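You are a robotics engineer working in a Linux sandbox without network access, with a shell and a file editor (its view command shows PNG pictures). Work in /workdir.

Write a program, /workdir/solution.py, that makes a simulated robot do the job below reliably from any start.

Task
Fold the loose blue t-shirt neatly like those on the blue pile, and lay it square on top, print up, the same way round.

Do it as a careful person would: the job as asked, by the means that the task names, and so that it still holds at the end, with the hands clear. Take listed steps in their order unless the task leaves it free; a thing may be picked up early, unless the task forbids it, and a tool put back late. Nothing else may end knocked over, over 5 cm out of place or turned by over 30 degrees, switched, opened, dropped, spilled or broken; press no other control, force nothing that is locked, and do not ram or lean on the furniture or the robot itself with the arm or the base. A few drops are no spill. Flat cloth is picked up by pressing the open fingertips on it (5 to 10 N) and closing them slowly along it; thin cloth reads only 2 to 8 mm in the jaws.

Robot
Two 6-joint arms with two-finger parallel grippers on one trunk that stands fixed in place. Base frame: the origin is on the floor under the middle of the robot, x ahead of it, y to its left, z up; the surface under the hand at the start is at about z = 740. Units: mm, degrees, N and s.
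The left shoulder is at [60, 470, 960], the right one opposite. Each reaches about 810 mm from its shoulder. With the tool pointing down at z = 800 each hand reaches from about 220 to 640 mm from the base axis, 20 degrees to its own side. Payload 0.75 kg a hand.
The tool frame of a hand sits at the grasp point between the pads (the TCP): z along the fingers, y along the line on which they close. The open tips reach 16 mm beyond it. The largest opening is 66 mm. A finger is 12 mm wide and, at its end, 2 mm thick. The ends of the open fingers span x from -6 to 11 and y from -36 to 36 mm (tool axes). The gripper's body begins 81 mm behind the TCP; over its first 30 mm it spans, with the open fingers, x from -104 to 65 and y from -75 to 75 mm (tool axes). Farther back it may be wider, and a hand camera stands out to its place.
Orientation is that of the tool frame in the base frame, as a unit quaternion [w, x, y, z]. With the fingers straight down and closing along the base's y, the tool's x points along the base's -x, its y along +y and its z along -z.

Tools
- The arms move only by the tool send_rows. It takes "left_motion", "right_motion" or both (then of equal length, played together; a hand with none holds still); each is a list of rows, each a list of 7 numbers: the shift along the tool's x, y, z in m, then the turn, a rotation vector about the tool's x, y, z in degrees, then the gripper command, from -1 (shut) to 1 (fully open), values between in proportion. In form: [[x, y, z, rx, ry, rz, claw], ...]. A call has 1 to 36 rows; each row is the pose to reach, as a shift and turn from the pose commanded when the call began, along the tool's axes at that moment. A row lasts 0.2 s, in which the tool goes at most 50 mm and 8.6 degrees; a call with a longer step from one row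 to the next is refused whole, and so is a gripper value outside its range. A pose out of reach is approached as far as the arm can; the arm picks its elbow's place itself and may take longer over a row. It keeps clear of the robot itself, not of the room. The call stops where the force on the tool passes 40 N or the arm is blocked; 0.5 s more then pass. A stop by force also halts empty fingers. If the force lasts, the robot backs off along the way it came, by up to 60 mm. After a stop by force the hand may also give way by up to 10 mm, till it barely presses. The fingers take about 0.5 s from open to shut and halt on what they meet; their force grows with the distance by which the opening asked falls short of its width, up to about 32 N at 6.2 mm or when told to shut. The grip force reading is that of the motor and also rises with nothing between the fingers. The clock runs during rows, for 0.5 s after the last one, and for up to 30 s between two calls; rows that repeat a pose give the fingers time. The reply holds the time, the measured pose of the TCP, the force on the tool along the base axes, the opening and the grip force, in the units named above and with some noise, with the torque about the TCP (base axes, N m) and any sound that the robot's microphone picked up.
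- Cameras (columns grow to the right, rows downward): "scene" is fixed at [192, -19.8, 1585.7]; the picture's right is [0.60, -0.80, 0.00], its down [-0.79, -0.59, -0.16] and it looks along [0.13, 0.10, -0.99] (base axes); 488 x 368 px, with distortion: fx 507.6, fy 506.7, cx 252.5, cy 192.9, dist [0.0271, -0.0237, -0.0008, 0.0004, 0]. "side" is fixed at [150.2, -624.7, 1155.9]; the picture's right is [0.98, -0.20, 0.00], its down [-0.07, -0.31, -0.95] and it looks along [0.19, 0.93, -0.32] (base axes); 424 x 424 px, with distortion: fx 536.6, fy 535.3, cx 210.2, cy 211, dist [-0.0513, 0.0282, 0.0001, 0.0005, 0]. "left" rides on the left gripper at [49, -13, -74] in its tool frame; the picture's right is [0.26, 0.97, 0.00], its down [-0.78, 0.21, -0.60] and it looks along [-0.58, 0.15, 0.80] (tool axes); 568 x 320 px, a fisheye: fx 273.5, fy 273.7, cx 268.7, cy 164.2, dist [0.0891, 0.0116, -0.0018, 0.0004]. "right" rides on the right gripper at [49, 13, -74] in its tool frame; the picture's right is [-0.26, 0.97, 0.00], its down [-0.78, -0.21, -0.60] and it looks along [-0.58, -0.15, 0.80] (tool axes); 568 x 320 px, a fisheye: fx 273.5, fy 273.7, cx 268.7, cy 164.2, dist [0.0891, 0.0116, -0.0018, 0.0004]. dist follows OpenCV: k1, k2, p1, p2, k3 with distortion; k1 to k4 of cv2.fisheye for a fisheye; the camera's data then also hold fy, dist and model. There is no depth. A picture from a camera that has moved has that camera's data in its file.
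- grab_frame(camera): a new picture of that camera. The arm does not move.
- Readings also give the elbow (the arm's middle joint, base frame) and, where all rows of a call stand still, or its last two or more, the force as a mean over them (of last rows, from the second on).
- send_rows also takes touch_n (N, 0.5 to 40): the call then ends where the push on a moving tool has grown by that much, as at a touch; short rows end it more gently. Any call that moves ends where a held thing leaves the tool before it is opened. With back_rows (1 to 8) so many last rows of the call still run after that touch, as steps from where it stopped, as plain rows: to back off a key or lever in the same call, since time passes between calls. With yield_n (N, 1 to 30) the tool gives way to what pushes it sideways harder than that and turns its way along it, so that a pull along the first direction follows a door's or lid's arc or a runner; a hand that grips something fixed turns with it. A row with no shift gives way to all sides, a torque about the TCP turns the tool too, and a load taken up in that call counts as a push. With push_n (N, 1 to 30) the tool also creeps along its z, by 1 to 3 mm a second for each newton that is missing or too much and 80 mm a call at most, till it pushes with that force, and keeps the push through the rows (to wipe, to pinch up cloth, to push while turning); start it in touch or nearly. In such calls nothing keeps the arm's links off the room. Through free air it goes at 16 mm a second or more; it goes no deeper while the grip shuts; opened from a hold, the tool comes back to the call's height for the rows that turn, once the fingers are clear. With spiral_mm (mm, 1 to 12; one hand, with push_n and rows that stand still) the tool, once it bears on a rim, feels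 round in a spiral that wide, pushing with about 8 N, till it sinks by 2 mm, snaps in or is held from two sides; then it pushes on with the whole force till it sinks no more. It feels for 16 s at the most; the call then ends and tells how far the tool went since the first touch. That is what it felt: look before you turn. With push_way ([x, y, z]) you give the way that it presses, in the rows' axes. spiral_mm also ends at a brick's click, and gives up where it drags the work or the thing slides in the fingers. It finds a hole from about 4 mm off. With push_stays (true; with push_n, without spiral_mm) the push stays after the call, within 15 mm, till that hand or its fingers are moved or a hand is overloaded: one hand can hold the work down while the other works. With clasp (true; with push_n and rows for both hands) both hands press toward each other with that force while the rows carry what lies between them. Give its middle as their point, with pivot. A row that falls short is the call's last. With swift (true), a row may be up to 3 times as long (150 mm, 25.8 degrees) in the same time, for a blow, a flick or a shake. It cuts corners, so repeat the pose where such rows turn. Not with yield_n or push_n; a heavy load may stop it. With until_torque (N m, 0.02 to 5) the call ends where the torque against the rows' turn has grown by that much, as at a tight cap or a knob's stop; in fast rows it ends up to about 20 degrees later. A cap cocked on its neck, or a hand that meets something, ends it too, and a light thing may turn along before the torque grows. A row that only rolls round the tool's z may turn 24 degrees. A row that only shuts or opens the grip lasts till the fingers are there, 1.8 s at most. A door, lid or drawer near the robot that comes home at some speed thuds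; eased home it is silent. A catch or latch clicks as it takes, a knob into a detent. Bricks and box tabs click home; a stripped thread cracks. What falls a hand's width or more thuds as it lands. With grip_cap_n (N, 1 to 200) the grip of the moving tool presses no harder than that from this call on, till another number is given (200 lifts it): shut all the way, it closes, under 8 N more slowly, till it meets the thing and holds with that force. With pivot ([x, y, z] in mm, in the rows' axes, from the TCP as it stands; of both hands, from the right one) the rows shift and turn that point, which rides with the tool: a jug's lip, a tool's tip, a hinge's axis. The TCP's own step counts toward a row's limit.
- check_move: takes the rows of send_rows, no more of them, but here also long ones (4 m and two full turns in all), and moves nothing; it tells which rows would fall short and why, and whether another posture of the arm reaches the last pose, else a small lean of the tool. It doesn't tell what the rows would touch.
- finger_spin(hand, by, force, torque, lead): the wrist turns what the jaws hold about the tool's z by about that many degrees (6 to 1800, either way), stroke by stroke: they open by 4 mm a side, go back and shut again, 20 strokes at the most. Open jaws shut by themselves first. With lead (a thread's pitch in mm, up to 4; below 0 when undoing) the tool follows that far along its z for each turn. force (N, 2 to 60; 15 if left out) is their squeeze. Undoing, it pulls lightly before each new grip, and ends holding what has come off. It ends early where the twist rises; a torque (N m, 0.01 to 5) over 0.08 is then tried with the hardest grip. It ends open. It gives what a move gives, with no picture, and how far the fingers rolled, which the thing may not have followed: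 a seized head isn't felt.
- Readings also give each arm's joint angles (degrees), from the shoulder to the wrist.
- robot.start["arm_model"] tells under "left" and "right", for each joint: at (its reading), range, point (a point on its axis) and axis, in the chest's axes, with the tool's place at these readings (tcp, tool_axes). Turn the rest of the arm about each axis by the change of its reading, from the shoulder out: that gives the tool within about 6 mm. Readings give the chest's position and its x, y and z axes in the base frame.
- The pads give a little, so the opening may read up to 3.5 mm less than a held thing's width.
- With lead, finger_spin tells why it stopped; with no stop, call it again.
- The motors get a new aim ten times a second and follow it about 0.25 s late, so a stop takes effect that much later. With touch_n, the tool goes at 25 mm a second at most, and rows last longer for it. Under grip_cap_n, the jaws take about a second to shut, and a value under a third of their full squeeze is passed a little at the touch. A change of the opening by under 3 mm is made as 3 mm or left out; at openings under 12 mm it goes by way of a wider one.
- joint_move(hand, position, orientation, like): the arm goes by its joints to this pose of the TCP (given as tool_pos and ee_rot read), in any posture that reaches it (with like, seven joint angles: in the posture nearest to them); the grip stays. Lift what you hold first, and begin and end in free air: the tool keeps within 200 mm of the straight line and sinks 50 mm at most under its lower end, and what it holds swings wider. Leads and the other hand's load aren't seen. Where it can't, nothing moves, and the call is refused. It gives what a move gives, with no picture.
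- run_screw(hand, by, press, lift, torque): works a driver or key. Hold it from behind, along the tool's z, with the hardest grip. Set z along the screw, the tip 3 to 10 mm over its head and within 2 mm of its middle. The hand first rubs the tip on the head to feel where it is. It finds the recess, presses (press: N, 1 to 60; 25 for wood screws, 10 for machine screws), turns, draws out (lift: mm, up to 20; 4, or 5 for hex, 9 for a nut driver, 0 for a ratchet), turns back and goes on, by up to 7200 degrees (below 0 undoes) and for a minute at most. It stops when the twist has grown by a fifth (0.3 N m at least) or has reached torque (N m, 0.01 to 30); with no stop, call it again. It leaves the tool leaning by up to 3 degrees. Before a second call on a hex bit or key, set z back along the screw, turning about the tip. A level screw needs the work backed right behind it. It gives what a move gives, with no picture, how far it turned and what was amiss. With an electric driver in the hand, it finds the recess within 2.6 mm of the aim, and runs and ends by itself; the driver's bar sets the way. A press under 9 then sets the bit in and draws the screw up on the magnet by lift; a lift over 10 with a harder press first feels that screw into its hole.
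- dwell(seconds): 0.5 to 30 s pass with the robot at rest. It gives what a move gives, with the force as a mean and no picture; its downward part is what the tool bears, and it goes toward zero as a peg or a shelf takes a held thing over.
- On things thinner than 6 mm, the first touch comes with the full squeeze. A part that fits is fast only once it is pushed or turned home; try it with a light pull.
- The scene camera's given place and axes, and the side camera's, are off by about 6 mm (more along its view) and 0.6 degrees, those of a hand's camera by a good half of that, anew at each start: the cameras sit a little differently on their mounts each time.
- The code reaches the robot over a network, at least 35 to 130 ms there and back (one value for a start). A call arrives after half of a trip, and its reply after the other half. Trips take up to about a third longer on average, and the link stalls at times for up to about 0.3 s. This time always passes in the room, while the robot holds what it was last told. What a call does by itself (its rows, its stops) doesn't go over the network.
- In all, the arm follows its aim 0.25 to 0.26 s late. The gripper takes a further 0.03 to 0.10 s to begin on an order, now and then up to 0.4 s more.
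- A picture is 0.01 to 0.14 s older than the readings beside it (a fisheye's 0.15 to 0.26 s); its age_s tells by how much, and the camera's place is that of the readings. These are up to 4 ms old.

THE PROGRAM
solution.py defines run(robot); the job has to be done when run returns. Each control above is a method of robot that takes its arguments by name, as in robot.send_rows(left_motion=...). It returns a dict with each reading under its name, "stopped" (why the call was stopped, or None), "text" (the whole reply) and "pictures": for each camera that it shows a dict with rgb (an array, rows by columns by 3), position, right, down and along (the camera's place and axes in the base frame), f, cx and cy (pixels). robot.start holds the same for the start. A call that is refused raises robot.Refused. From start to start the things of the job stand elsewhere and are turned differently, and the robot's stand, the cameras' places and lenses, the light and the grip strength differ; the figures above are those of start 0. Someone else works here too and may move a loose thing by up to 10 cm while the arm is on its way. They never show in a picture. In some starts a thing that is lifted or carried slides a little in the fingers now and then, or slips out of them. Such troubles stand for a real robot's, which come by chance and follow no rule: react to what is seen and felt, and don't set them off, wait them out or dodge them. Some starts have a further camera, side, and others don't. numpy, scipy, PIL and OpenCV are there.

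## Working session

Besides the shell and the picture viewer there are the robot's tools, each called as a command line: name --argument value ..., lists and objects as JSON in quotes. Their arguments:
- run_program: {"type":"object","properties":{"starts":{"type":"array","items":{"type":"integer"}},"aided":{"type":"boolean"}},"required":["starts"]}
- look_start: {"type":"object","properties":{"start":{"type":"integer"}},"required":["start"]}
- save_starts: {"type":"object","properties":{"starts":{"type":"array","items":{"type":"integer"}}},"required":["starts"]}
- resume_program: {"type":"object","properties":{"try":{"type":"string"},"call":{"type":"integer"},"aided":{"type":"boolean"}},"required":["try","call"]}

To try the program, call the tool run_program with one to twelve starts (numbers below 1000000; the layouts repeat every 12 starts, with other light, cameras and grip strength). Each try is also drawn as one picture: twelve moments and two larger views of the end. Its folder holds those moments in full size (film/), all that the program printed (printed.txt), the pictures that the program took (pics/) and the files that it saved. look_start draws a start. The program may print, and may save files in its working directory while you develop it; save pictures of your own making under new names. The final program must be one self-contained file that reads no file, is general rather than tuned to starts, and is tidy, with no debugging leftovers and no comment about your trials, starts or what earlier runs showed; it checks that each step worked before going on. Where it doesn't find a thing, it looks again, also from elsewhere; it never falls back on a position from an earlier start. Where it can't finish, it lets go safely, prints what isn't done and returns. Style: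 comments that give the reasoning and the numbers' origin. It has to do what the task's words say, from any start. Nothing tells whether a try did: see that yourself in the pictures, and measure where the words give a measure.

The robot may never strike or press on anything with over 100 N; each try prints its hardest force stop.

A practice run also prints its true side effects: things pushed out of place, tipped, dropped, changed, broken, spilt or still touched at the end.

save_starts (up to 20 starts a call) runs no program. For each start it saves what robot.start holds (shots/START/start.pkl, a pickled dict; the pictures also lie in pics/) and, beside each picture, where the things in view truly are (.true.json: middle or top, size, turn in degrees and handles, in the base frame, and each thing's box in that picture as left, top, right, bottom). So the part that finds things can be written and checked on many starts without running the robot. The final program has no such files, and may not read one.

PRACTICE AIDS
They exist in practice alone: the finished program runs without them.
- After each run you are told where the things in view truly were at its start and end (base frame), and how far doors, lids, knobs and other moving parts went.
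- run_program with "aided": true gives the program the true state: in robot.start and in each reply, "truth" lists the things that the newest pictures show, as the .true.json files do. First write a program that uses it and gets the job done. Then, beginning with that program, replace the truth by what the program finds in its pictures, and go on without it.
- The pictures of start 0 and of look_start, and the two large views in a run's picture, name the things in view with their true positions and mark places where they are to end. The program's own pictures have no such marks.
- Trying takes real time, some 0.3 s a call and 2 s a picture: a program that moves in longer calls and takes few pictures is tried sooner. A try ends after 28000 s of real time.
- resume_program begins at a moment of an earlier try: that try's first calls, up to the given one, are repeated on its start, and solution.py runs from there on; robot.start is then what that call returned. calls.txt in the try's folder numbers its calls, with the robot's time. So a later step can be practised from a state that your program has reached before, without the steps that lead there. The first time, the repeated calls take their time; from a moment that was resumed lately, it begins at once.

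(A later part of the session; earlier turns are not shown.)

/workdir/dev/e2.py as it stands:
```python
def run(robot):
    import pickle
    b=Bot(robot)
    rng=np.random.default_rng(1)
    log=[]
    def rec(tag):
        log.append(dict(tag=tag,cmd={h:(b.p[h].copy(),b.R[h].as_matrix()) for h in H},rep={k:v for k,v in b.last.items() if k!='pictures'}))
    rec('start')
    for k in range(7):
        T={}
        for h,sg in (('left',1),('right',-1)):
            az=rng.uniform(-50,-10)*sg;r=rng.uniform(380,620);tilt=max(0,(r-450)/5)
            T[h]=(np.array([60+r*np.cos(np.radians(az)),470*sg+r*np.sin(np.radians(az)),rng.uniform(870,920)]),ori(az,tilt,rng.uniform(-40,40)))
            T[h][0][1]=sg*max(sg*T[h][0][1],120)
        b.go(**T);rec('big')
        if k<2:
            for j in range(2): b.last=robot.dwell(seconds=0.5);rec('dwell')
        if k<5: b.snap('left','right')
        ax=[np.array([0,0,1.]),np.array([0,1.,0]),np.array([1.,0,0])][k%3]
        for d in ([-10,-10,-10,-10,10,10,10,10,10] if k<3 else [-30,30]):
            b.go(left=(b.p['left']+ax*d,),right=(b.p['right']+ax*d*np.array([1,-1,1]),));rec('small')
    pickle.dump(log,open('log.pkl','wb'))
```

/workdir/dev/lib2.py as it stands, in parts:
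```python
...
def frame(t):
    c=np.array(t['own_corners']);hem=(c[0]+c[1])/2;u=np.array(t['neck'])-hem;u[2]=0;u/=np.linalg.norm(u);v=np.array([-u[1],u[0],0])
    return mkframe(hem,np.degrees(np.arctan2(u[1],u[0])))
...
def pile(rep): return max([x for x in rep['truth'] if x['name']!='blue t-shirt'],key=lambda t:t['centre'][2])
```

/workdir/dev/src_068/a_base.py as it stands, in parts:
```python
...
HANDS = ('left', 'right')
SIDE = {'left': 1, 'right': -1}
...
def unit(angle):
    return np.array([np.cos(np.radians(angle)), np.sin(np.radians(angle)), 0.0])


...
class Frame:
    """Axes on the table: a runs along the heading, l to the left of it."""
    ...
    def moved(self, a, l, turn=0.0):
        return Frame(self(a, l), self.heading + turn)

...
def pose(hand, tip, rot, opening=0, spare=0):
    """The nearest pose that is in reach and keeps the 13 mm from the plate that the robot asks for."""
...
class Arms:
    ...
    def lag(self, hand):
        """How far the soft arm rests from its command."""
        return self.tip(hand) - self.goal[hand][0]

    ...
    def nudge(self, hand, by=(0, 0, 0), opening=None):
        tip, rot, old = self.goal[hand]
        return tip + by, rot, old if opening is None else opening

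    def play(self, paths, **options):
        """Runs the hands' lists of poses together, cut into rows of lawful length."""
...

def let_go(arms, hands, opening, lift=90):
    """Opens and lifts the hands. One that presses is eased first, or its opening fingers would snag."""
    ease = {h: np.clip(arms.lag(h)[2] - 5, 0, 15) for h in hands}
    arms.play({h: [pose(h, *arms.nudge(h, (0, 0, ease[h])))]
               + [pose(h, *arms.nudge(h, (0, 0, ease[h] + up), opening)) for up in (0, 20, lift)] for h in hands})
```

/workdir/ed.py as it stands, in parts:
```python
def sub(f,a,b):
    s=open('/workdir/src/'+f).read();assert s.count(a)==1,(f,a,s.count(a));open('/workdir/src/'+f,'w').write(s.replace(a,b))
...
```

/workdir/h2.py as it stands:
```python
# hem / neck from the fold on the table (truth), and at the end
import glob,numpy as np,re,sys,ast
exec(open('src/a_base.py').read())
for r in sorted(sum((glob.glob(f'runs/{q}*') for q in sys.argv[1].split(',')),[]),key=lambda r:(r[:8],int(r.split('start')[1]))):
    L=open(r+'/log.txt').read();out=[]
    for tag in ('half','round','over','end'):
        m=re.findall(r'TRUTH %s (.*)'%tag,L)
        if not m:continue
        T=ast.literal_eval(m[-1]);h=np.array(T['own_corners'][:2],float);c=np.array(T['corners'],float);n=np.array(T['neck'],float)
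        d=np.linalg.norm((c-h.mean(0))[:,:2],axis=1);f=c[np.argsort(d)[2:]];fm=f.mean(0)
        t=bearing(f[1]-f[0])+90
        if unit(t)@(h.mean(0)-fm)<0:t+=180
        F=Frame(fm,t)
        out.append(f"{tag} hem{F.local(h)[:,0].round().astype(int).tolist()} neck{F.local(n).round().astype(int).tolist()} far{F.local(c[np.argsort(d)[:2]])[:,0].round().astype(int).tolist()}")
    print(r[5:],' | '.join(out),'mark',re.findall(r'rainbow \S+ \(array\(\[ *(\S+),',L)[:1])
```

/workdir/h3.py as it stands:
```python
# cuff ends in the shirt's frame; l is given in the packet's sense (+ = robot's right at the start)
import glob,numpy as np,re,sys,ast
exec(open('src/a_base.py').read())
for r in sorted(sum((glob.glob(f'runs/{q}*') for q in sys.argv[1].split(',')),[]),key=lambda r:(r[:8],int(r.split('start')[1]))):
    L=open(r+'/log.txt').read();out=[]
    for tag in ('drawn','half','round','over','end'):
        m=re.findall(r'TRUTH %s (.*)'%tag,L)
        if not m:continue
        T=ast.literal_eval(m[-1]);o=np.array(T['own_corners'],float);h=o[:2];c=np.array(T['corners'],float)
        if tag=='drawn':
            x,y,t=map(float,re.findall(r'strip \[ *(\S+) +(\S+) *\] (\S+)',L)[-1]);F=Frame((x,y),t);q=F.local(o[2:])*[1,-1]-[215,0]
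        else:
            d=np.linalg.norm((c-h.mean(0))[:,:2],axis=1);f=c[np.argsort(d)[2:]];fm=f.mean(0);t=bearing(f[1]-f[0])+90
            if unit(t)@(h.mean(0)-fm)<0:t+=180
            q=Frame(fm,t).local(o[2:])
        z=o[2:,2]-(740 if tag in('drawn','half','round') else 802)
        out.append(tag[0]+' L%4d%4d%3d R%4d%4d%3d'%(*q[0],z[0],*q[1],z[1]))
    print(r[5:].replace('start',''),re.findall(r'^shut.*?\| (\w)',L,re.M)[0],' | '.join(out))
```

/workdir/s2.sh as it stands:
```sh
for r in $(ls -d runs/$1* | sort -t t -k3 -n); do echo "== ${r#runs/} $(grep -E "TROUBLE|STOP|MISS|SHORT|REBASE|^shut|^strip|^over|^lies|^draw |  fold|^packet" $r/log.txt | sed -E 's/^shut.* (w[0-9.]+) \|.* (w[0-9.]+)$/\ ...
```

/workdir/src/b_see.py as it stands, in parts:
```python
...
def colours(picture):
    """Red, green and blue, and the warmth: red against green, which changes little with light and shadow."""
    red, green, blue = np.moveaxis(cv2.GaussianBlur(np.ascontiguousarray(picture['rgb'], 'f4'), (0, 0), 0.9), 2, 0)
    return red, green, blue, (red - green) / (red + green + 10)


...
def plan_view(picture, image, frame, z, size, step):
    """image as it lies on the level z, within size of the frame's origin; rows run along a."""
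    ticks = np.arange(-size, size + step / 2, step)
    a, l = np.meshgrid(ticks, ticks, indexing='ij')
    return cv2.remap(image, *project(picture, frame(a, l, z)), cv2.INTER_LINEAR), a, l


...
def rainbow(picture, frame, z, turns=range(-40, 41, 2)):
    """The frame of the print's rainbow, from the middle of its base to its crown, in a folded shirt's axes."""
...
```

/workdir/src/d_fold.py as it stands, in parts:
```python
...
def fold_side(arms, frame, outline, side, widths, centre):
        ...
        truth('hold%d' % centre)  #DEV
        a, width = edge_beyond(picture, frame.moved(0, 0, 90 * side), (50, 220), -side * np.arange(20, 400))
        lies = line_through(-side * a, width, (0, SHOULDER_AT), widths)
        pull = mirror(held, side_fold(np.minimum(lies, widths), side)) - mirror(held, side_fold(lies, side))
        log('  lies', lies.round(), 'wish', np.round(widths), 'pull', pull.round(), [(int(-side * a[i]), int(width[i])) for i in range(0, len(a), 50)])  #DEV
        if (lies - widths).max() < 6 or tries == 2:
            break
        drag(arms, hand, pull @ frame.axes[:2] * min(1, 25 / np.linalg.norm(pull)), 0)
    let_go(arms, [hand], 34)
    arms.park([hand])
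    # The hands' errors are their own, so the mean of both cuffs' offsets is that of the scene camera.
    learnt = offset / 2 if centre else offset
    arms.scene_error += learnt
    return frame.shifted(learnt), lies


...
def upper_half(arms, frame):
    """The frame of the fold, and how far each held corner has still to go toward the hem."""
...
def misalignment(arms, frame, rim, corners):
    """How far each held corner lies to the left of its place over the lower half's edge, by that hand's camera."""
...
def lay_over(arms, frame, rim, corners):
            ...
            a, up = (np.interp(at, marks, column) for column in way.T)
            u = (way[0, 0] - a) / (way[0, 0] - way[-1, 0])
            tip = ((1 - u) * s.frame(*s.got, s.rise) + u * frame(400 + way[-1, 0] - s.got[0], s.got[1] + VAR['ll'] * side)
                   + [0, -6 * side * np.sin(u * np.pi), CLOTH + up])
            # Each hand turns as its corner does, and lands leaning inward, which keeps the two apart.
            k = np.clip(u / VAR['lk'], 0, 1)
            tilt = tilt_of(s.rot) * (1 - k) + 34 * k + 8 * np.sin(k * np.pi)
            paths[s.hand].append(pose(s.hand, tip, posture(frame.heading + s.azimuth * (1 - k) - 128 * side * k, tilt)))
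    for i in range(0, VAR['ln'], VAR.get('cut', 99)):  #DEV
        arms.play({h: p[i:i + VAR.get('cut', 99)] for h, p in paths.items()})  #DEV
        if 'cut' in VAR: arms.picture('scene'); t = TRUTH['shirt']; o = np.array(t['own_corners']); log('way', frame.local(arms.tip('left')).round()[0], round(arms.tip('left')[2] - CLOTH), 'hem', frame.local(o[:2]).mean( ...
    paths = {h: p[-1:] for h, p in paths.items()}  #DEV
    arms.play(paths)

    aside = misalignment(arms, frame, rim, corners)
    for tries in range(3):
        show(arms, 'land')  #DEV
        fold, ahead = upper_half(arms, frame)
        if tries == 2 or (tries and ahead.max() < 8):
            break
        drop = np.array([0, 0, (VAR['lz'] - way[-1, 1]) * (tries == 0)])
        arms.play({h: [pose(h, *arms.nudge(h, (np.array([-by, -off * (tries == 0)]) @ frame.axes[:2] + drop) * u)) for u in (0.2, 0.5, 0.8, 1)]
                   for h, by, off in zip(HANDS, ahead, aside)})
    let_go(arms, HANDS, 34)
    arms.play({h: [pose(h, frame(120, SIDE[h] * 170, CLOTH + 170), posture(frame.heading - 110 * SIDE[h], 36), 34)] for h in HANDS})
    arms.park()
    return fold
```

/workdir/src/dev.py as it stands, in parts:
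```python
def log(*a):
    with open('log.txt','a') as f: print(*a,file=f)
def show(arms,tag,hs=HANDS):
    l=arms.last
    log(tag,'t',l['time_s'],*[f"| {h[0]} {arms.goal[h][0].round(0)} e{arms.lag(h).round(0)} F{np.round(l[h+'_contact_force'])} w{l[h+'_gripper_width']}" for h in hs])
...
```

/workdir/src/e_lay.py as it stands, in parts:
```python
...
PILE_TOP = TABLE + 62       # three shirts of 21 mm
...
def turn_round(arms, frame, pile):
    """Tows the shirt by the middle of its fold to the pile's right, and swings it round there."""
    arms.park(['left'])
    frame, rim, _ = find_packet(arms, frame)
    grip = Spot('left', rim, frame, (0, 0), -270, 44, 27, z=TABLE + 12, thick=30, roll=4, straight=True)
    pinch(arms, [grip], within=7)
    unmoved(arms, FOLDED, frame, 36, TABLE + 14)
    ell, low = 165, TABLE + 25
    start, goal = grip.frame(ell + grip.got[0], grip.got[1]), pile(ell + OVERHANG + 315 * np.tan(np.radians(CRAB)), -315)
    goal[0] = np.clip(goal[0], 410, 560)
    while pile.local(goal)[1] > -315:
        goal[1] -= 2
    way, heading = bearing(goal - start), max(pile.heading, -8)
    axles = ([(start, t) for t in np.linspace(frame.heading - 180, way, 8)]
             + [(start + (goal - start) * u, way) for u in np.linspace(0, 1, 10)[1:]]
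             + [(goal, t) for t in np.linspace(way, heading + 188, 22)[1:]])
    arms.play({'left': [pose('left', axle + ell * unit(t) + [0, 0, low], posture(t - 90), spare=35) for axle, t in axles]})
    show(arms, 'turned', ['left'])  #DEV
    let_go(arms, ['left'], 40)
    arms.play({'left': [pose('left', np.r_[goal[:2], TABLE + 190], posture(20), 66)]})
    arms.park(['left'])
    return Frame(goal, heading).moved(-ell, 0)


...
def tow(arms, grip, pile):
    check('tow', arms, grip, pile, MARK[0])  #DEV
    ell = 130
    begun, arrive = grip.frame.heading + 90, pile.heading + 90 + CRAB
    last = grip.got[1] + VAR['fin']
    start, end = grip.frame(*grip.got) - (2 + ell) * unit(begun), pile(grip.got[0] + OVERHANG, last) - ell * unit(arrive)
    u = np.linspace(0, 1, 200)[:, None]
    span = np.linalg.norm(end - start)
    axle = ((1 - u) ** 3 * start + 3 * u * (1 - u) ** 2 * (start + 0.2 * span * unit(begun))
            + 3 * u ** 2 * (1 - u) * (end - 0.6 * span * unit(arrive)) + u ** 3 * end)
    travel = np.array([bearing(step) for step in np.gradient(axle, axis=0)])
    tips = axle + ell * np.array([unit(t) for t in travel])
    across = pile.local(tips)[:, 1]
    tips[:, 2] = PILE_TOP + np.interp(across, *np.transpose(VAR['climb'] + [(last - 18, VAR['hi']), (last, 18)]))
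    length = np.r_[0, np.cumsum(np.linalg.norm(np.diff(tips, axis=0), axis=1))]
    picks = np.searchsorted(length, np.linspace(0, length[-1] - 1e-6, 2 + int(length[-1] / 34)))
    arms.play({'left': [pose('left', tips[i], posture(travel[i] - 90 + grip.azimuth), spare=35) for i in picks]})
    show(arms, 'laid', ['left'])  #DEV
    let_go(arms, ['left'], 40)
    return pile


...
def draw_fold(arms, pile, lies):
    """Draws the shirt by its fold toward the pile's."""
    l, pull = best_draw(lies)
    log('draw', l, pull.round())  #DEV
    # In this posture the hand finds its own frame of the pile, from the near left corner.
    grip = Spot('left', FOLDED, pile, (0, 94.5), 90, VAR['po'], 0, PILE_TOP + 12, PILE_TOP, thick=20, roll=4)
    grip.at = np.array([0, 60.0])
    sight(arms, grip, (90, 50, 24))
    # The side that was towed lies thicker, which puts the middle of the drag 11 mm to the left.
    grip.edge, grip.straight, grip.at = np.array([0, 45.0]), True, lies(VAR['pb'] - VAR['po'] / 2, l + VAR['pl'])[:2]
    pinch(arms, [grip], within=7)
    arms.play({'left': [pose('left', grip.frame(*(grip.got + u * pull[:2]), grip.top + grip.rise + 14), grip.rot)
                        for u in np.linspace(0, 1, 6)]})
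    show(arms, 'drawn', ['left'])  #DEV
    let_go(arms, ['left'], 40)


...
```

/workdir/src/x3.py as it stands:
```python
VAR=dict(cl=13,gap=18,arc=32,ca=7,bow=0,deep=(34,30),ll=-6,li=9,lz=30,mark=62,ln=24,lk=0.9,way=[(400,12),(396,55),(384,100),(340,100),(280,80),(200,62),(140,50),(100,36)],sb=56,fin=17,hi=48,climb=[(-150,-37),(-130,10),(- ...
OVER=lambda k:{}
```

View /workdir/m1.png

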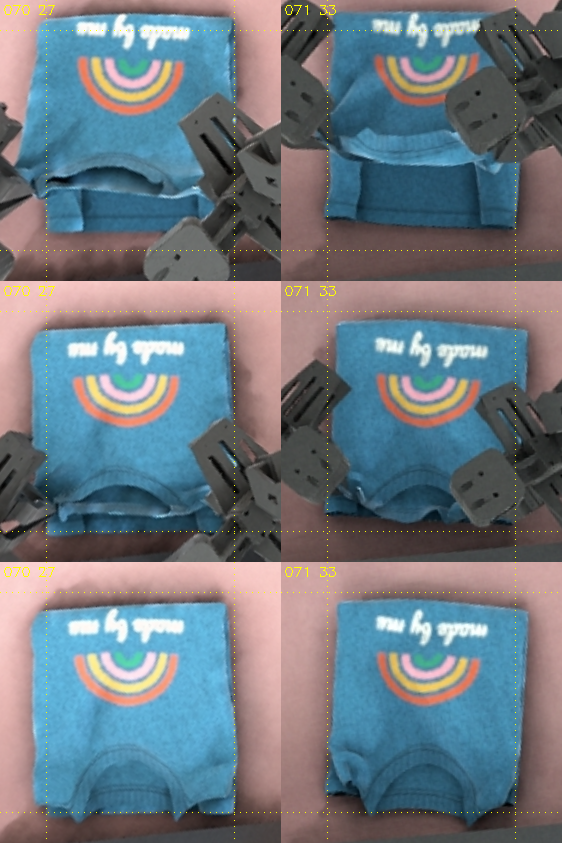

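```bash
cd /workdir && python - <<'EOF'
from ed import *
s=open('src/d_fold.py').read()
i=s.index("    for i in range(0, VAR['ln']");j=s.index("    arms.play(paths)\n\n    aside =");s=s[:i]+s[j:]
i=s.index("    aside = misalignment(arms");j=s.index("    arms.play({h: [pose(h, frame(120")
s=s[:i]+'''    aside = misalignment(arms, frame, rim, corners)
    for tries in range(3):
        show(arms, 'land')  #DEV
        fold, ahead = upper_half(arms, frame)
        if tries == 2 or (tries and ahead.max() < 14):
            break
        # Cloth grips cloth better than the table, so the upper half is lifted off before it is moved.
        arms.play({h: [pose(h, *arms.nudge(h, np.array([back - u * by, -u * off, up]) @ frame.axes)) for u, back, up in VAR['hop']]
                   for h, by, off in zip(HANDS, ahead, aside)})
        aside = np.zeros(2)
    let_go(arms, HANDS, 34, away={h: unit(frame.heading + 135 * SIDE[h]) * VAR['ac'] for h in HANDS})
'''+s[j:]
s=s.replace("    let_go(arms, [hand], 34)\n","    let_go(arms, [hand], 34, away={hand: unit(frame.heading - 118 * side + 56 * side) * VAR['au']})\n")
open('src/d_fold.py','w').write(s)
s=open('src/a_base.py').read();i=s.index('def let_go(')
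open('src/a_base.py','w').write(s[:i]+'''def let_go(arms, hands, opening, lift=90, away=None):
    """Opens and lifts the hands. One that presses is eased first, or its opening fingers would snag.

    The finger on the cloth would push up a ridge as it opens, so a hand that has laid cloth down
    moves away from it meanwhile, by the vector given.
    """
    steps = ([(0, 0, None), (0, 0, 16), (0.3, 0, 16), (0.6, 0, (16 + opening) / 2), (0.9, 4, opening), (1, 20, opening), (1, lift, opening)] if away
             else [(0, 0, None), (0, 0, opening), (0, 20, opening), (0, lift, opening)])
    ease = {h: np.clip(arms.lag(h)[2] - 5, 0, 15) for h in hands}
    arms.play({h: [pose(h, *arms.nudge(h, u * (away[h] if away else 0) + np.array([0, 0, ease[h] + up]), width))
                   for u, up, width in steps] for h in hands})
''')
sub('e_lay.py','''    show(arms, 'turned', ['left'])  #DEV
    let_go(arms, ['left'], 40)''','''    show(arms, 'turned', ['left'])  #DEV
    let_go(arms, ['left'], 40, away={'left': VAR['at'] * unit(heading + 188)})''')
sub('e_lay.py','''    show(arms, 'laid', ['left'])  #DEV
    let_go(arms, ['left'], 40)''','''    show(arms, 'laid', ['left'])  #DEV
    let_go(arms, ['left'], 40, away={'left': VAR['al'] * unit(arrive)})''')
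sub('e_lay.py','''    show(arms, 'drawn', ['left'])  #DEV
    let_go(arms, ['left'], 40)''','''    show(arms, 'drawn', ['left'])  #DEV
    let_go(arms, ['left'], 40, away={'left': -VAR['ad'] * pile.axes[0]})''')
s=open('src/x3.py').read()
import re
s=re.sub(r"mark=62.*?,sb=","mark=61,ln=24,lk=0.8,way=[(400,12),(398,70),(394,112),(340,114),(200,110),(124,105),(99,92),(83,60),(75,30)],hop=[(0,8,30),(0,20,62),(.5,22,68),(1,24,62),(1,8,30),(1,0,0)],ac=22,au=26,at=22,al=28,ad=22,sb=",s)
open('src/x3.py','w').write(s)
EOF
grep -n "cuff = Spot\|VAR\['au'\]" src/d_fold.py; python mk.py x3
```

```text
49:    cuff = Spot(hand, SHIRT, frame, (315, 237.5 * side), 28 * side, 34, 23)
84:    let_go(arms, [hand], 34, away={hand: unit(frame.heading - 118 * side + 56 * side) * VAR['au']})
```

```bash
cd /workdir && sed -i 's/- 118 \* side + 56 \* side/- 118 * side/' src/d_fold.py && python mk.py x3
```

```text
(no output)
```

run_program --starts '[24,27,29,33,34]' --aided true

```text
start 24: the program ran to its end; ended at 174 s after 129 calls; force stops 0; side effects: none; picture: runs/072_start24/film.png
truly, at the start (base frame, mm): blue t-shirt middle [457.0, -1.0, 742.0], its own corners (two of the hem, then the upper outer ends) [[304.0, -242.0, 742.0], [180.0, 67.0, 742.0], [469.0, 276.0, 743.0], [657.0, -192.0, 743.0]], the middle of its top edge [645.0, 75.0, 742.0], 100% lying open; folded blue t-shirt middle [363.0, 419.0, 792.0], turned -88.0 degrees; folded blue t-shirt middle [376.0, 420.0, 771.0], turned -87.0 degrees; folded blue t-shirt middle [369.0, 423.0, 750.0], turned -90.0 degrees
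truly, at the end (base frame, mm): blue t-shirt middle [356.0, 438.0, 815.0], its own corners (two of the hem, then the upper outer ends) [[426.0, 509.0, 808.0], [452.0, 394.0, 808.0], [383.0, 487.0, 825.0], [351.0, 455.0, 812.0]], the middle of its top edge [465.0, 460.0, 804.0], 27% lying open; folded blue t-shirt middle [361.0, 427.0, 792.0], turned -83.0 degrees; folded blue t-shirt middle [376.0, 420.0, 771.0], turned -87.0 degrees; folded blue t-shirt middle [369.0, 423.0, 750.0], turned -90.0 degrees

start 27: the program ran to its end; ended at 176 s after 120 calls; force stops 0; side effects: none; picture: runs/072_start27/film.png
truly, at the start (base frame, mm): blue t-shirt middle [438.0, 28.0, 742.0], its own corners (two of the hem, then the upper outer ends) [[197.0, -123.0, 742.0], [218.0, 209.0, 742.0], [569.0, 273.0, 743.0], [537.0, -231.0, 743.0]], the middle of its top edge [641.0, 16.0, 742.0], 100% lying open
truly, at the end (base frame, mm): blue t-shirt middle [374.0, 516.0, 815.0], its own corners (two of the hem, then the upper outer ends) [[490.0, 549.0, 808.0], [444.0, 412.0, 809.0], [398.0, 536.0, 814.0], [391.0, 506.0, 807.0]], the middle of its top edge [467.0, 468.0, 811.0], 27% lying open; folded blue t-shirt middle [377.0, 510.0, 792.0], turned -111.0 degrees; folded blue t-shirt middle [382.0, 501.0, 771.0], turned -113.0 degrees; folded blue t-shirt middle [378.0, 510.0, 750.0], turned -116.0 degrees

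start 29: the program ran to its end; ended at 182 s after 127 calls; force stops 0; side effects: none; picture: runs/072_start29/film.png
truly, at the start (base frame, mm): blue t-shirt middle [446.0, -66.0, 742.0], its own corners (two of the hem, then the upper outer ends) [[228.0, -250.0, 742.0], [202.0, 82.0, 742.0], [541.0, 194.0, 743.0], [580.0, -308.0, 743.0]], the middle of its top edge [648.0, -50.0, 742.0], 100% lying open; folded blue t-shirt middle [395.0, 393.0, 792.0], turned -90.0 degrees; folded blue t-shirt middle [407.0, 392.0, 771.0], turned -89.0 degrees
truly, at the end (base frame, mm): blue t-shirt middle [393.0, 408.0, 813.0], its own corners (two of the hem, then the upper outer ends) [[479.0, 500.0, 802.0], [494.0, 351.0, 808.0], [414.0, 447.0, 807.0], [425.0, 374.0, 812.0]], the middle of its top edge [502.0, 416.0, 807.0], 28% lying open; folded blue t-shirt middle [393.0, 397.0, 792.0], turned -87.0 degrees; folded blue t-shirt middle [407.0, 392.0, 771.0], turned -89.0 degrees; folded blue t-shirt middle [399.0, 396.0, 750.0], turned -92.0 degrees

start 33: the program ran to its end; ended at 177 s after 127 calls; force stops 0; side effects: none; picture: runs/072_start33/film.png
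truly, at the start (base frame, mm): blue t-shirt middle [451.0, 53.0, 742.0], its own corners (two of the hem, then the upper outer ends) [[223.0, -119.0, 742.0], [216.0, 214.0, 742.0], [560.0, 308.0, 743.0], [572.0, -197.0, 742.0]], the middle of its top edge [654.0, 57.0, 742.0], 100% lying open; folded blue t-shirt middle [388.0, 442.0, 792.0], turned -79.0 degrees; folded blue t-shirt middle [400.0, 447.0, 771.0], turned -77.0 degrees; folded blue t-shirt middle [393.0, 452.0, 750.0], turned -80.0 degrees
truly, at the end (base frame, mm): blue t-shirt middle [378.0, 426.0, 814.0], its own corners (two of the hem, then the upper outer ends) [[462.0, 484.0, 816.0], [495.0, 375.0, 794.0], [397.0, 478.0, 826.0], [364.0, 446.0, 811.0]], the middle of its top edge [478.0, 457.0, 810.0], 27% lying open; folded blue t-shirt middle [385.0, 450.0, 792.0], turned -73.0 degrees; folded blue t-shirt middle [400.0, 448.0, 771.0], turned -77.0 degrees; folded blue t-shirt middle [393.0, 452.0, 750.0], turned -80.0 degrees

start 34: the program ran to its end; ended at 230 s after 160 calls; force stops 4, the hardest at 40 N; side effects: none; picture: runs/072_start34/film.png
truly, at the start (base frame, mm): blue t-shirt middle [460.0, 68.0, 742.0], its own corners (two of the hem, then the upper outer ends) [[231.0, -102.0, 742.0], [226.0, 231.0, 742.0], [569.0, 321.0, 742.0], [579.0, -183.0, 743.0]], the middle of its top edge [663.0, 71.0, 742.0], 100% lying open; folded blue t-shirt middle [371.0, 412.0, 792.0], turned -70.0 degrees; folded blue t-shirt middle [382.0, 411.0, 771.0], turned -68.0 degrees; folded blue t-shirt middle [374.0, 416.0, 750.0], turned -71.0 degrees
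truly, at the end (base frame, mm): blue t-shirt middle [345.0, 428.0, 814.0], its own corners (two of the hem, then the upper outer ends) [[397.0, 530.0, 808.0], [466.0, 408.0, 807.0], [362.0, 469.0, 817.0], [353.0, 435.0, 807.0]], the middle of its top edge [435.0, 477.0, 811.0], 27% lying open; folded blue t-shirt middle [367.0, 418.0, 792.0], turned -65.0 degrees; folded blue t-shirt middle [382.0, 412.0, 771.0], turned -68.0 degrees; folded blue t-shirt middle [374.0, 416.0, 750.0], turned -71.0 degrees
```

```bash
cd /workdir; sh s2.sh 072; grep -h aside runs/072*/log.txt | tr '\n' ' '; echo; python h2.py 072 | cut -c1-60; python h3.py 072 | cut -c1-90; python e2.py 072 4 | cut -c1-200; python sq.py 072_24,072_27,072_29,072_33,072_34
```

```text
== 072_start24 w3.4;w2.2;W[185, 186, 180, 177, 180] ;w2.5;W[182, 185, 182, 178, 180] ;w1.9,w3.1;f226,229 h 48;f227,223 h 69;P[235 201];P[233 202];w3.4;P[235 197];w9.9;over [61 -1] 2.0;draw -5 [-55 0 0];w4.3;lies [ -4 -23] 12.0 [39 39 22 23];
== 072_start27 w2.4;w2.4;W[187, 188, 191, 185, 186] ;w4.1;W[185, 191, 191, 187, 185] ;w2.9,w2.8;f238,237 h 50;f226,228 h 62;P[229 201];P[229 201];w3.6;P[223 202];w9.2;over [56 10] 2.0;draw -25 [-51 -12 0];w3.1;lies [-3 6] -8.0 [ 6 24 32 23];
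== 072_start29 w2.3;w2.3;W[183, 184, 181, 180, 180] ;w4.9;W[182, 184, 183, 180, 180] ;w2.7,w1.9;f242,240 h 62;f230,233 h 57;REBASE left [-5 -4 -8] 1.2148036977524275;P[237 210];P[237 209];w4.2;P[235 209];w9.5;over [76 13] 8.0;draw -35 [-74 -18 0];w1.9;lies [6 7] -4.0 [ 9 10 10 10];
== 072_start33 w2.5;w2.5;W[185, 185, 185, 184, 188] ;w5.3;W[183, 186, 187, 185, 187] ;w3.9,w2.8;f237,236 h 56;f229,230 h 60;P[227 201];P[227 201];w3.4;P[227 201];w8.4;over [71 18] 4.0;draw -30 [-67 -18 0];w5.3;lies [-3 -1] -8.0 [ 5 30 37 22];
== 072_start34 w2.5;w2.5;W[180, 181, 179, 179, 180] ;w3.8;W[179, 182, 182, 181, 180] ;w3.4,w3.4;f238,236 h 58;f233,232 h 60;P[225 203];P[224 205];w3.8;P[223 202];STOPPED stopped in row 1 (left hand): the force on the tool passed its limit at 40 N (the readings are from after the stop); the c;STOP in shut;STOPPED stopped in row 1 (left hand): the force on the tool passed its limit at 40 N (the readings are from after the stop); the c;STOP in shut;STOPPED stopped in row 1 (left hand): the force on the tool passed its limit at 40 N (the readings are from after the stop); the c;STOP in shut;STOPPED stopped in row 1 (left hand): the force on the tool passed its limit at 40 N (the readings are from after the stop); the c;STOP in shut;TROUBLE tow_onto the cloth could not be pinched;P[224 199];w9.5;over [ 71 -19] 12.0;draw -5 [-66 18 0];w4.1;lies [-10 3] 0.0 [16 16 16 16];
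  aside [ 33. -28.]   aside [ 2. -2.]   aside [ 11. -39.]   aside [3. 2.]   aside [ 3. -1.] 
072_start24 half hem[178, 177] neck[209, -7] far[204, 210] |
072_start27 half hem[192, 192] neck[209, -11] far[202, 201] 
072_start29 half hem[181, 193] neck[206, -13] far[200, 183] 
072_start33 half hem[197, 195] neck[210, 0] far[194, 201] | 
072_start34 half hem[188, 195] neck[204, -4] far[201, 200] |
072_24 l d L 128  19 15 R 127 -36 35 | h L 135  43 22 R  96  20 14 | r L 135  49 24 R  97 
072_27 l d L 103  22 18 R 124 -46 16 | h L 115  27 17 R 116  -4  5 | r L 117  33 15 R 119 
072_29 r d L 129  54 19 R 125 -22 16 | h L 117  37  5 R 121 -35  9 | r L 123  43  5 R 123 
072_33 l d L 121  40 17 R 134 -39 29 | h L 129  41 26 R  89  19 12 | r L 131  46 26 R  92 
072_34 l d L 118  54 17 R 122 -36 26 | h L 134  25 19 R 105   4  5 | r L 132  26 13 R 105 
072_start24 drag [-1.  8.] 5 corners [[26, -94], [3, 79], [233, -56], [200, 111]] yaw 8 hem [[189, 73], [201, -44]] neck [222.  20.] top 839
072_start27 drag [0. 5.] 3 corners [[14, -93], [12, 89], [215, -85], [208, 102]] yaw 1 hem [[206, 77], [212, -67]] neck [214.  -7.] top 841
072_start29 drag [-2.  4.] 3 corners [[22, -85], [13, 92], [225, -69], [201, 121]] yaw 3 hem [[206, 98], [213, -51]] neck [224.  13.] top 837
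072_start33 drag [-1.  9.] 6 corners [[3, -115], [14, 66], [197, -124], [195, 79]] yaw -4 hem [[198, 10], [198, -104]] neck [205. -20.] top 844
072_start34 drag [-1.  7.] 5 corners [[7, -81], [-8, 90], [209, -66], [190, 115]] yaw 5 hem [[189, 89], [200, -51]] neck [201.  25.] top 839
```

View /workdir/m.png

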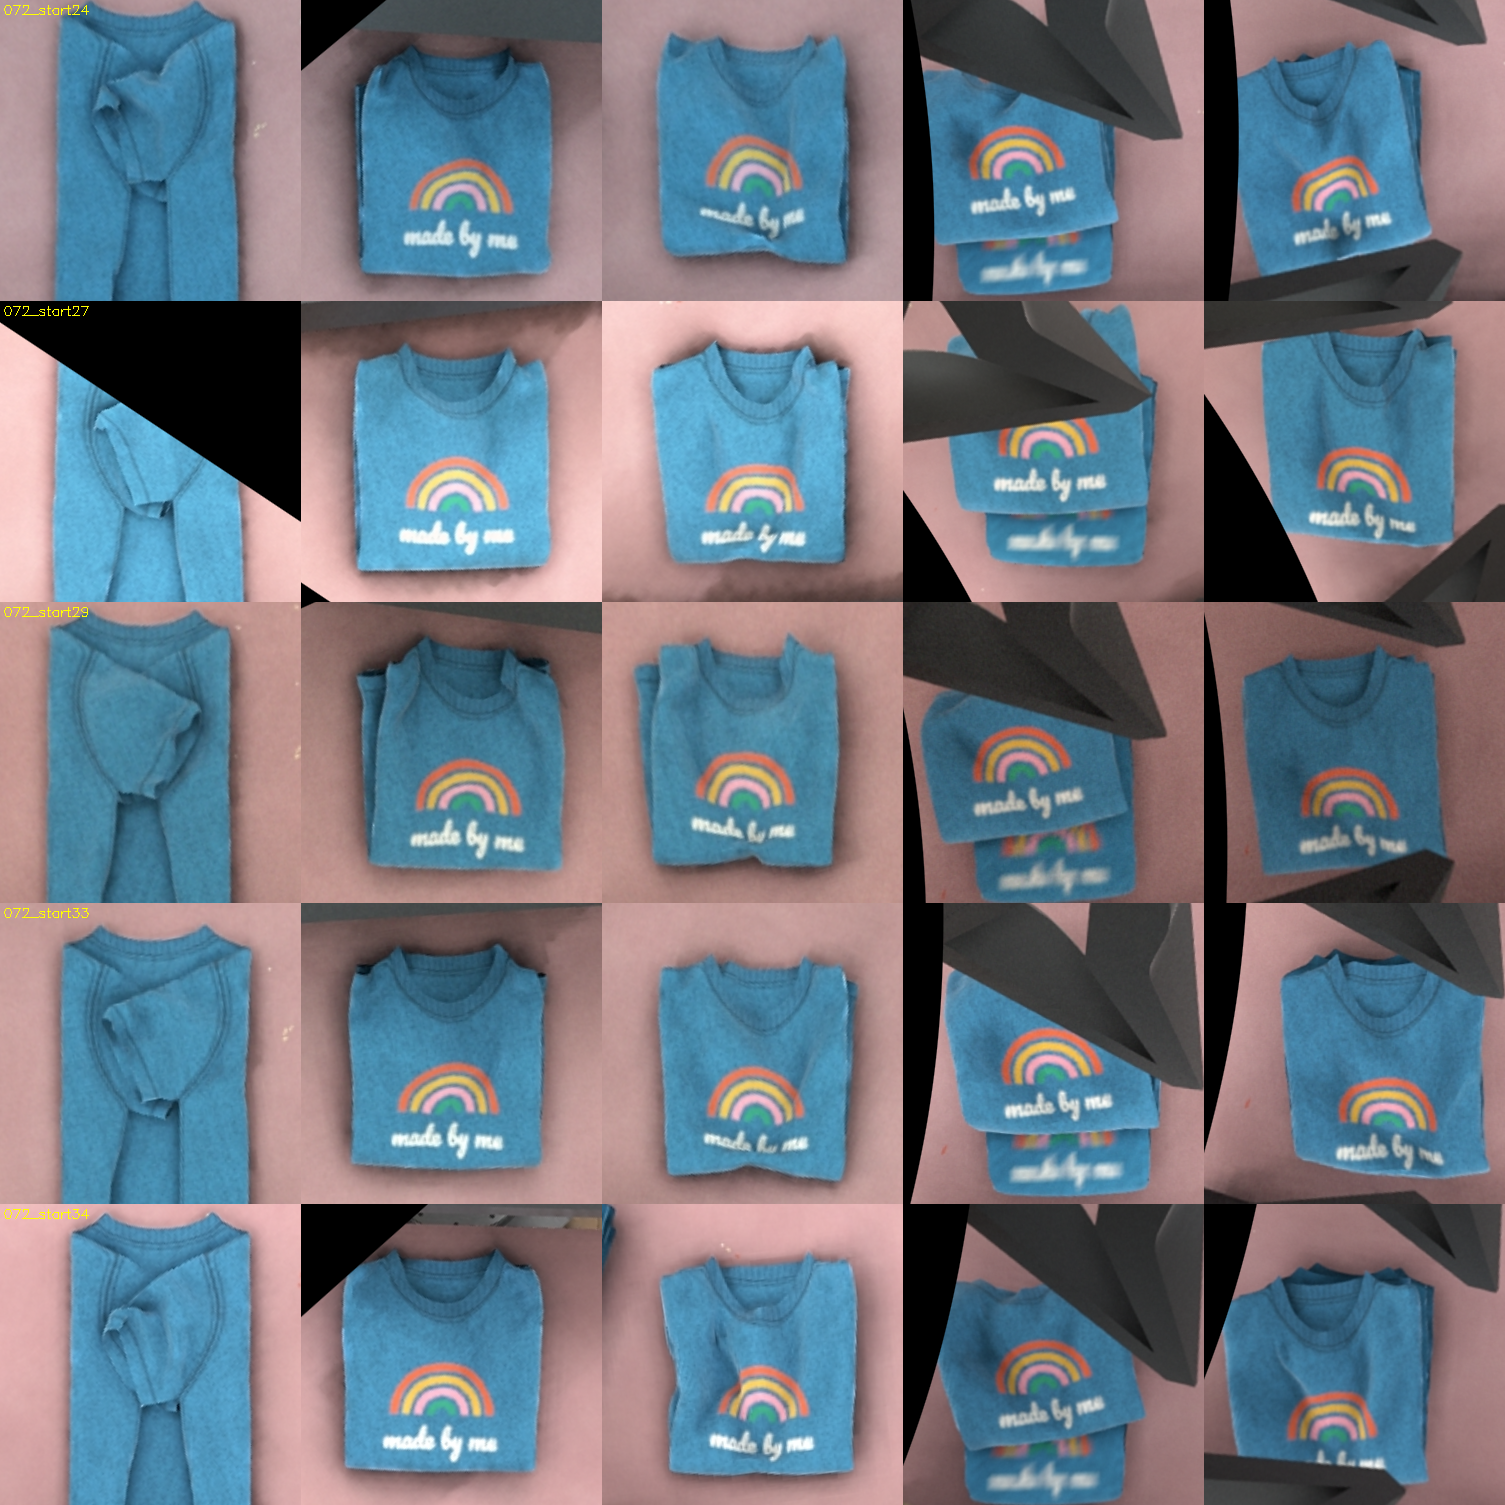

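```bash
cd /workdir && sed -n '/^survey/,/^CHECK tow/p' runs/072_start34/log.txt | grep -v "TRUTH\|locate\|MARK" | cut -c1-620 | sed -E 's/stopped in row 1 \(left hand\): the force on the tool passed its limit at 40 N \(the readings are from after the stop\)//g' | cut -c1-420 | head -50; grep -h -B3 "^shut" runs/072_start{24,27,29,33}/log.txt | grep -E "^down|^shut" | grep -v "| r" | awk 'length<100' | tail -32
```

```text
survey [370. 402.   0.] 21.6
P [262.85297357 359.35259898   0.        ] 21.57072667650001 W [401.6513165   58.07178723   0.        ] 40.0
  look left [6. 0.] 2 0.99 lag [ 2. -2.  6.] tilt 0.0 az 0.0 rise 0
  look left [ 1. -1.] 2 0.99 lag [ 3. -1.  7.] tilt 0.0 az 0.0 rise 0
down t 148.1 | l [435. 181. 730.] e[ 4. -1. 13.] F[-3.  4. 19.] w66.1
  miss left [ 1. -1.]
STOPPED ; the commanded pose is now the measured one time_s: 148.9 ; left_tool_pos: [438.7, 182.8, 758.6] ; left_ee_rot: [0.013, -0.344, 0.938, -0.035] ; left_contact_force: [0.0, -0.6, -0.6] ; left_torque: [-0.16, -0.21, -0.02] ; left_gripper_width: 55.6 ; left_grasp_force: 0.7 ; left_joint angles: [36.8, 39.1, 0.0, 92.1, 1.5, 44.7, 76.0] ; left_elbow: [248.7, 329.3, 1155.0] ; right_tool_pos: [300.3, -535.9, 1008.1]
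STOP in shut
  look left [-6.  7.] 0 0.94 lag [ 3. -0.  6.] tilt 0.0 az 0.0 rise -1
down t 155.0 | l [430. 187. 732.] e[ 3. -1. 11.] F[-5.  3. 16.] w66.1
  miss left [2. 0.]
STOPPED ; the commanded pose is now the measured one time_s: 155.9 ; left_tool_pos: [432.8, 188.1, 759.5] ; left_ee_rot: [0.013, -0.343, 0.938, -0.036] ; left_contact_force: [1.6, -2.4, 2.2] ; left_torque: [-0.2, -0.24, 0.06] ; left_gripper_width: 12.4 ; left_grasp_force: 6.5 ; left_joint angles: [36.7, 37.8, 0.0, 94.6, 1.6, 43.3, 75.7] ; left_elbow: [244.9, 332.0, 1161.2] ; right_tool_pos: [300.3, -536.0, 1008.1] ; 
STOP in shut
  look left [-8.  9.] -4 0.94 lag [-1.  1.  5.] tilt 0.0 az 0.0 rise -1
down t 161.1 | l [425. 195. 733.] e[0. 1. 9.] F[-5.  3. 17.] w66.1
  miss left [ 1. -1.]
STOPPED ; the commanded pose is now the measured one time_s: 161.9 ; left_tool_pos: [425.3, 200.2, 758.2] ; left_ee_rot: [0.009, -0.344, 0.938, -0.031] ; left_contact_force: [-0.4, -0.4, 1.6] ; left_torque: [-0.2, -0.19, 0.04] ; left_gripper_width: 44.5 ; left_grasp_force: 0.7 ; left_joint angles: [35.9, 36.4, 0.0, 97.6, 1.8, 42.5, 74.9] ; left_elbow: [243.0, 337.1, 1166.1] ; right_tool_pos: [300.3, -536.0, 1008.1] ;
STOP in shut
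  look left [-8.  9.] -4 0.95 lag [-1.  2.  4.] tilt 0.0 az 0.0 rise -1
down t 167.9 | l [418. 203. 732.] e[ 0. -1. 11.] F[-8.  6. 18.] w66.1
  miss left [0. 2.]
STOPPED ; the commanded pose is now the measured one time_s: 168.7 ; left_tool_pos: [418.1, 205.6, 759.0] ; left_ee_rot: [0.011, -0.341, 0.939, -0.031] ; left_contact_force: [-1.0, 0.6, 1.1] ; left_torque: [-0.17, -0.18, 0.05] ; left_gripper_width: 20.3 ; left_grasp_force: 0.7 ; left_joint angles: [36.0, 35.1, 0.0, 100.1, 1.5, 41.2, 74.7] ; left_elbow: [239.1, 340.0, 1171.1] ; right_tool_pos: [300.2, -536.0, 1008.1] 
STOP in shut
TROUBLE tow_onto the cloth could not be pinched
packet [366. 101.] 36.0 [224. 199.]
  look left [15. -9.] -2 0.99 lag [-0.  2.  5.] tilt 0.0 az 0.0 rise 0
  look left [ 0. -1.] 0 0.98 lag [-4.  2.  2.] tilt 0.0 az 0.0 rise 0
  look left [-2.  5.] 2 0.92 lag [0. 2. 1.] tilt 0.0 az 0.0 rise 0
survey [369. 401.   0.] 22.3
P [262.60666787 357.57750122   0.        ] 22.264295411071593 W [366.03441222 100.56300712   0.        ] 36.0
  look left [6. 1.] 0 0.99 lag [2. 1. 4.] tilt 0.0 az 0.0 rise 0
  look left [ 1. -2.] 0 0.99 lag [0. 1. 5.] tilt 0.0 az 0.0 rise 0
down t 189.7 | l [416. 211. 734.] e[2. 2. 9.] F[-3.  3. 16.] w66.1
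  miss left [-0. -2.]
shut t 192.4 | l [422. 203. 734.] e[4. 1. 9.] F[-1.  2. 13.] w9.5
unmoved [-10.   7.] 0.88
got [104.  65.] [ 7. -1.  0.]
CHECK tow 137
down t 140.3 | l [446. 214. 732.] e[ 5. -8. 12.] F[-1.  1. 13.] w65.7
shut t 142.5 | l [450. 204. 732.] e[  5. -11.  13.] F[-4.  1. 13.] w9.9
down t 159.6 | l [325. 436. 797.] e[ 4. -3.  8.] F[-7.  1. 26.] w53.0
shut t 162.0 | l [325. 436. 797.] e[10. -3.  9.] F[ 3.  1. 17.] w4.3
down t 7.7 | l [534. 265. 730.] e[ 4. -3. 12.] F[-5.  3. 12.] w33.7
shut t 9.4 | l [534. 265. 730.] e[ 5. -7. 12.] F[-6.  3. 12.] w2.4
down t 63.6 | l [264. 130. 737.] e[ 5. -5. 11.] F[-3.  5. 19.] w36.2
shut t 65.4 | l [264. 130. 737.] e[ 4. -9. 12.] F[-3.  3. 15.] w4.1
down t 110.6 | l [414.  30. 732.] e[ 5. -2. 13.] F[-10.  11.  13.] w44.4
shut t 112.8 | l [414.  30. 732.] e[ 4. -7. 13.] F[ 1. -2. 10.] w3.6
down t 141.4 | l [318. 202. 734.] e[ 5. -4. 10.] F[-3.  4. 16.] w65.9
shut t 144.0 | l [317. 192. 734.] e[  6. -10.  10.] F[ 3. -3. 14.] w9.2
down t 162.0 | l [317. 506. 800.] e[ 5. -3.  5.] F[-4.  0. 20.] w53.3
shut t 164.4 | l [317. 506. 800.] e[10. -3.  6.] F[ 1.  0. 16.] w3.1
down t 36.8 | l [525. 177. 730.] e[ 1. -4. 11.] F[-11.   6.  12.] w33.8
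shut t 38.7 | l [525. 177. 730.] e[ 3. -8. 12.] F[-2.  0. 10.] w2.3
down t 116.1 | l [423. -36. 734.] e[10.  6. 10.] F[-11.  15.  13.] w44.5
shut t 118.1 | l [423. -36. 734.] e[ 9.  1. 11.] F[-11.  11.  10.] w4.2
down t 148.2 | l [438. 155. 733.] e[11.  6. 11.] F[-4.  4. 12.] w65.7
shut t 150.8 | l [441. 145. 733.] e[10.  1. 12.] F[-2. -1. 11.] w9.5
down t 167.3 | l [352. 370. 795.] e[11.  5. 11.] F[-1.  2. 15.] w53.6
shut t 169.8 | l [352. 370. 795.] e[14.  6. 11.] F[1. 0. 9.] w1.9
down t 11.6 | l [527. 303. 732.] e[ 1. -5. 10.] F[-11.   3.  14.] w33.6
shut t 12.6 | l [527. 303. 732.] e[ 2. -8. 10.] F[-4. -0. 12.] w2.5
down t 57.3 | l [282. 102. 737.] e[ 1. -2. 11.] F[-5. 10. 15.] w36.4
shut t 58.4 | l [282. 102. 737.] e[ 1. -7. 11.] F[-4.  6. 13.] w5.3
down t 107.4 | l [434.  24. 734.] e[ 1. -4. 11.] F[-8.  9. 11.] w44.5
shut t 108.4 | l [434.  24. 734.] e[ 1. -8. 11.] F[-2.  1.  8.] w3.4
down t 142.3 | l [435. 191. 734.] e[ 4. -5. 12.] F[-4.  3. 12.] w65.5
shut t 145.0 | l [440. 183. 734.] e[ 5. -6. 14.] F[-6.  4. 12.] w8.4
down t 163.7 | l [351. 417. 794.] e[ 7. -4.  9.] F[-5.  2. 23.] w53.5
shut t 164.9 | l [351. 417. 794.] e[15.  0. 12.] F[-1.  4. 24.] w5.3
```

```bash
cd /workdir && cat > an7.py <<'EOF'
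import glob,re,numpy as np,collections
D=collections.defaultdict(list)
for r in sorted(glob.glob('runs/0[5-9]*')):
    if int(r[5:8])<52:continue
    try:L=open(r+'/log.txt').read().split('\n')
    except:continue
    d=None
    for l in L:
        if l.startswith('down'):d=l
        elif d and (l.startswith('shut') or l.startswith('STOP in shut')):
            for m in re.finditer(r'\| (\w) \[([^]]*)\] e\[([^]]*)\] F\[([^]]*)\] w(\S+)',d):
                p,e,F=[np.array(x.split(),float) for x in m.groups()[1:4]];w=float(m[5])
                kind='side' if w>60 else 'pile' if p[2]>780 else 'cuff' if w<35 else 'hem' if w<40 else 'corner' if p[0]>560 else 'fold'
                D[kind].append((l.startswith('STOP'),F[2],e[2],r[5:],p[:2]))
            d=None
for k,v in D.items():
    ok=np.array([x[1:3] for x in v if not x[0]]);print(k,len(ok),'F pct',np.percentile(ok[:,0],[10,50,90,100]),'lag',np.percentile(ok[:,1],[10,50,90]),'STOPS',[(x[3],int(x[1]),int(x[2])) for x in v if x[0]])
print(sorted([(int(x[1]),int(x[2])) for x in D['side'] if not x[0]]))
EOF
python an7.py; grep -h "^shut" runs/06[3-9]*/log.txt runs/07*/log.txt | wc -l
```

```text
side 41 F pct [12. 15. 19. 22.] lag [ 9. 11. 13.] STOPS [('068_start34', 20, 13), ('072_start34', 19, 13), ('072_start34', 16, 11), ('072_start34', 17, 9), ('072_start34', 18, 11)]
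pile 35 F pct [18.  21.  26.6 34. ] lag [ 5.4  8.  11.6] STOPS [('056_start5', 19, 13), ('056_start5', 31, 9), ('063_start60', 35, 11)]
fold 36 F pct [11. 13. 15. 19.] lag [10. 12. 14.] STOPS []
cuff 80 F pct [11. 13. 15. 31.] lag [10. 11. 14.] STOPS []
hem 55 F pct [12.  15.  23.6 27. ] lag [ 8.  10.  11.6] STOPS [('066_start22', 16, 13)]
corner 74 F pct [11.  12.  14.7 22. ] lag [11. 14. 16.] STOPS []
[(11, 10), (11, 11), (11, 11), (11, 12), (12, 10), (12, 10), (12, 11), (12, 11), (12, 12), (13, 9), (13, 12), (13, 12), (13, 13), (13, 13), (13, 13), (14, 9), (14, 11), (14, 11), (14, 14), (14, 15), (15, 9), (15, 9), (15, 10), (15, 10), (15, 12), (16, 9), (16, 10), (16, 10), (16, 11), (16, 13), (17, 10), (17, 11), (17, 11), (17, 12), (17, 12), (18, 9), (19, 9), (19, 11), (20, 10), (20, 12), (22, 9)]
284
```

```bash
cd /workdir && cat > t4.py <<'EOF'
import glob,cv2,numpy as np,re,sys,ast
from geo import *
def log(*a):pass
exec(open('src/a_base.py').read());exec(open('src/b_see.py').read());exec(open('src/e_lay.py').read())
acc=[];ims=[]
for r in sorted(glob.glob('runs/06[6-9]*')+glob.glob('runs/072*')):
    L=open(r+'/log.txt').read();m=re.findall(r'^pile \[ *(\S+) +(\S+) *\] (\S+)',L,re.M)
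    if not m:continue
    x,y,h=map(float,m[-1]);F=Frame((x,y),h).moved(-115,0)
    ps=[p for p in map(loadpic,sorted(glob.glob(r+'/pics/*left.png'))[1:]) if p['position'][2]>1060 and p['along'][2]<-.9]
    p=ps[len(re.findall(r'^pile\?',L,re.M))-1]
    b=rainbow(p,F,PILE_TOP);acc.append([*b.origin[:2],b.heading])
    w=plan_view(p,colours(p)[3],F.moved(*b.origin[:2]),PILE_TOP,75,1)[0];ims.append(w)
print(np.mean(acc,0),np.std(acc,0))
M=np.median(ims,0);np.set_printoptions(linewidth=200)
print((M[20:140:3,5:146:5]*20).round().astype(int))
EOF
python t4.py
```

```text
[53.01923077  6.05769231  0.23076923] [2.78899199 5.18749777 1.50147856]
[[ 2  2  2 ...  2  2  3]
 [ 0  0 -1 ...  2  2  2]
 [-3 -4 -5 ... -2  0  0]
 ...
 [-7 -7 -7 ... -7 -7 -7]
 [-7 -7 -7 ... -7 -7 -7]
 [-7 -7 -7 ... -7 -7 -7]]
```

```bash
cd /workdir && cat >> t4.py <<'EOF'
im=cv2.resize(np.clip((M+0.45)*300,0,255).astype('u1')[::-1,::-1],None,fx=4,fy=4,interpolation=cv2.INTER_NEAREST);im=cv2.cvtColor(im,8)
for v in range(-70,71,10):im[(75-v)*4+2,::8]=(0,255,255);im[::8,(75-v)*4+2]=(0,255,255);cv2.putText(im,str(v),(0,(75-v)*4),0,.4,(0,255,0))
cv2.imwrite('m.png',im);print(np.round(acc).astype(int).tolist())
EOF
python t4.py | tail -1
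```

```text
[[54, 3, 0], [57, 10, -2], [52, 9, 2], [51, 3, 2], [62, 8, 0], [50, 10, 0], [51, -3, 0], [52, -3, 0], [57, 6, 0], [50, 8, 2], [54, 0, 0], [48, 15, -2], [51, 12, -2], [51, -2, 2], [54, 6, 2], [51, 12, 0], [54, 4, 2], [56, 10, -2], [51, -2, 0], [52, 8, 2], [54, 4, 2], [54, 12, -2], [51, -2, 0], [52, 9, 0], [54, 6, 2], [56, 12, -2]]
```

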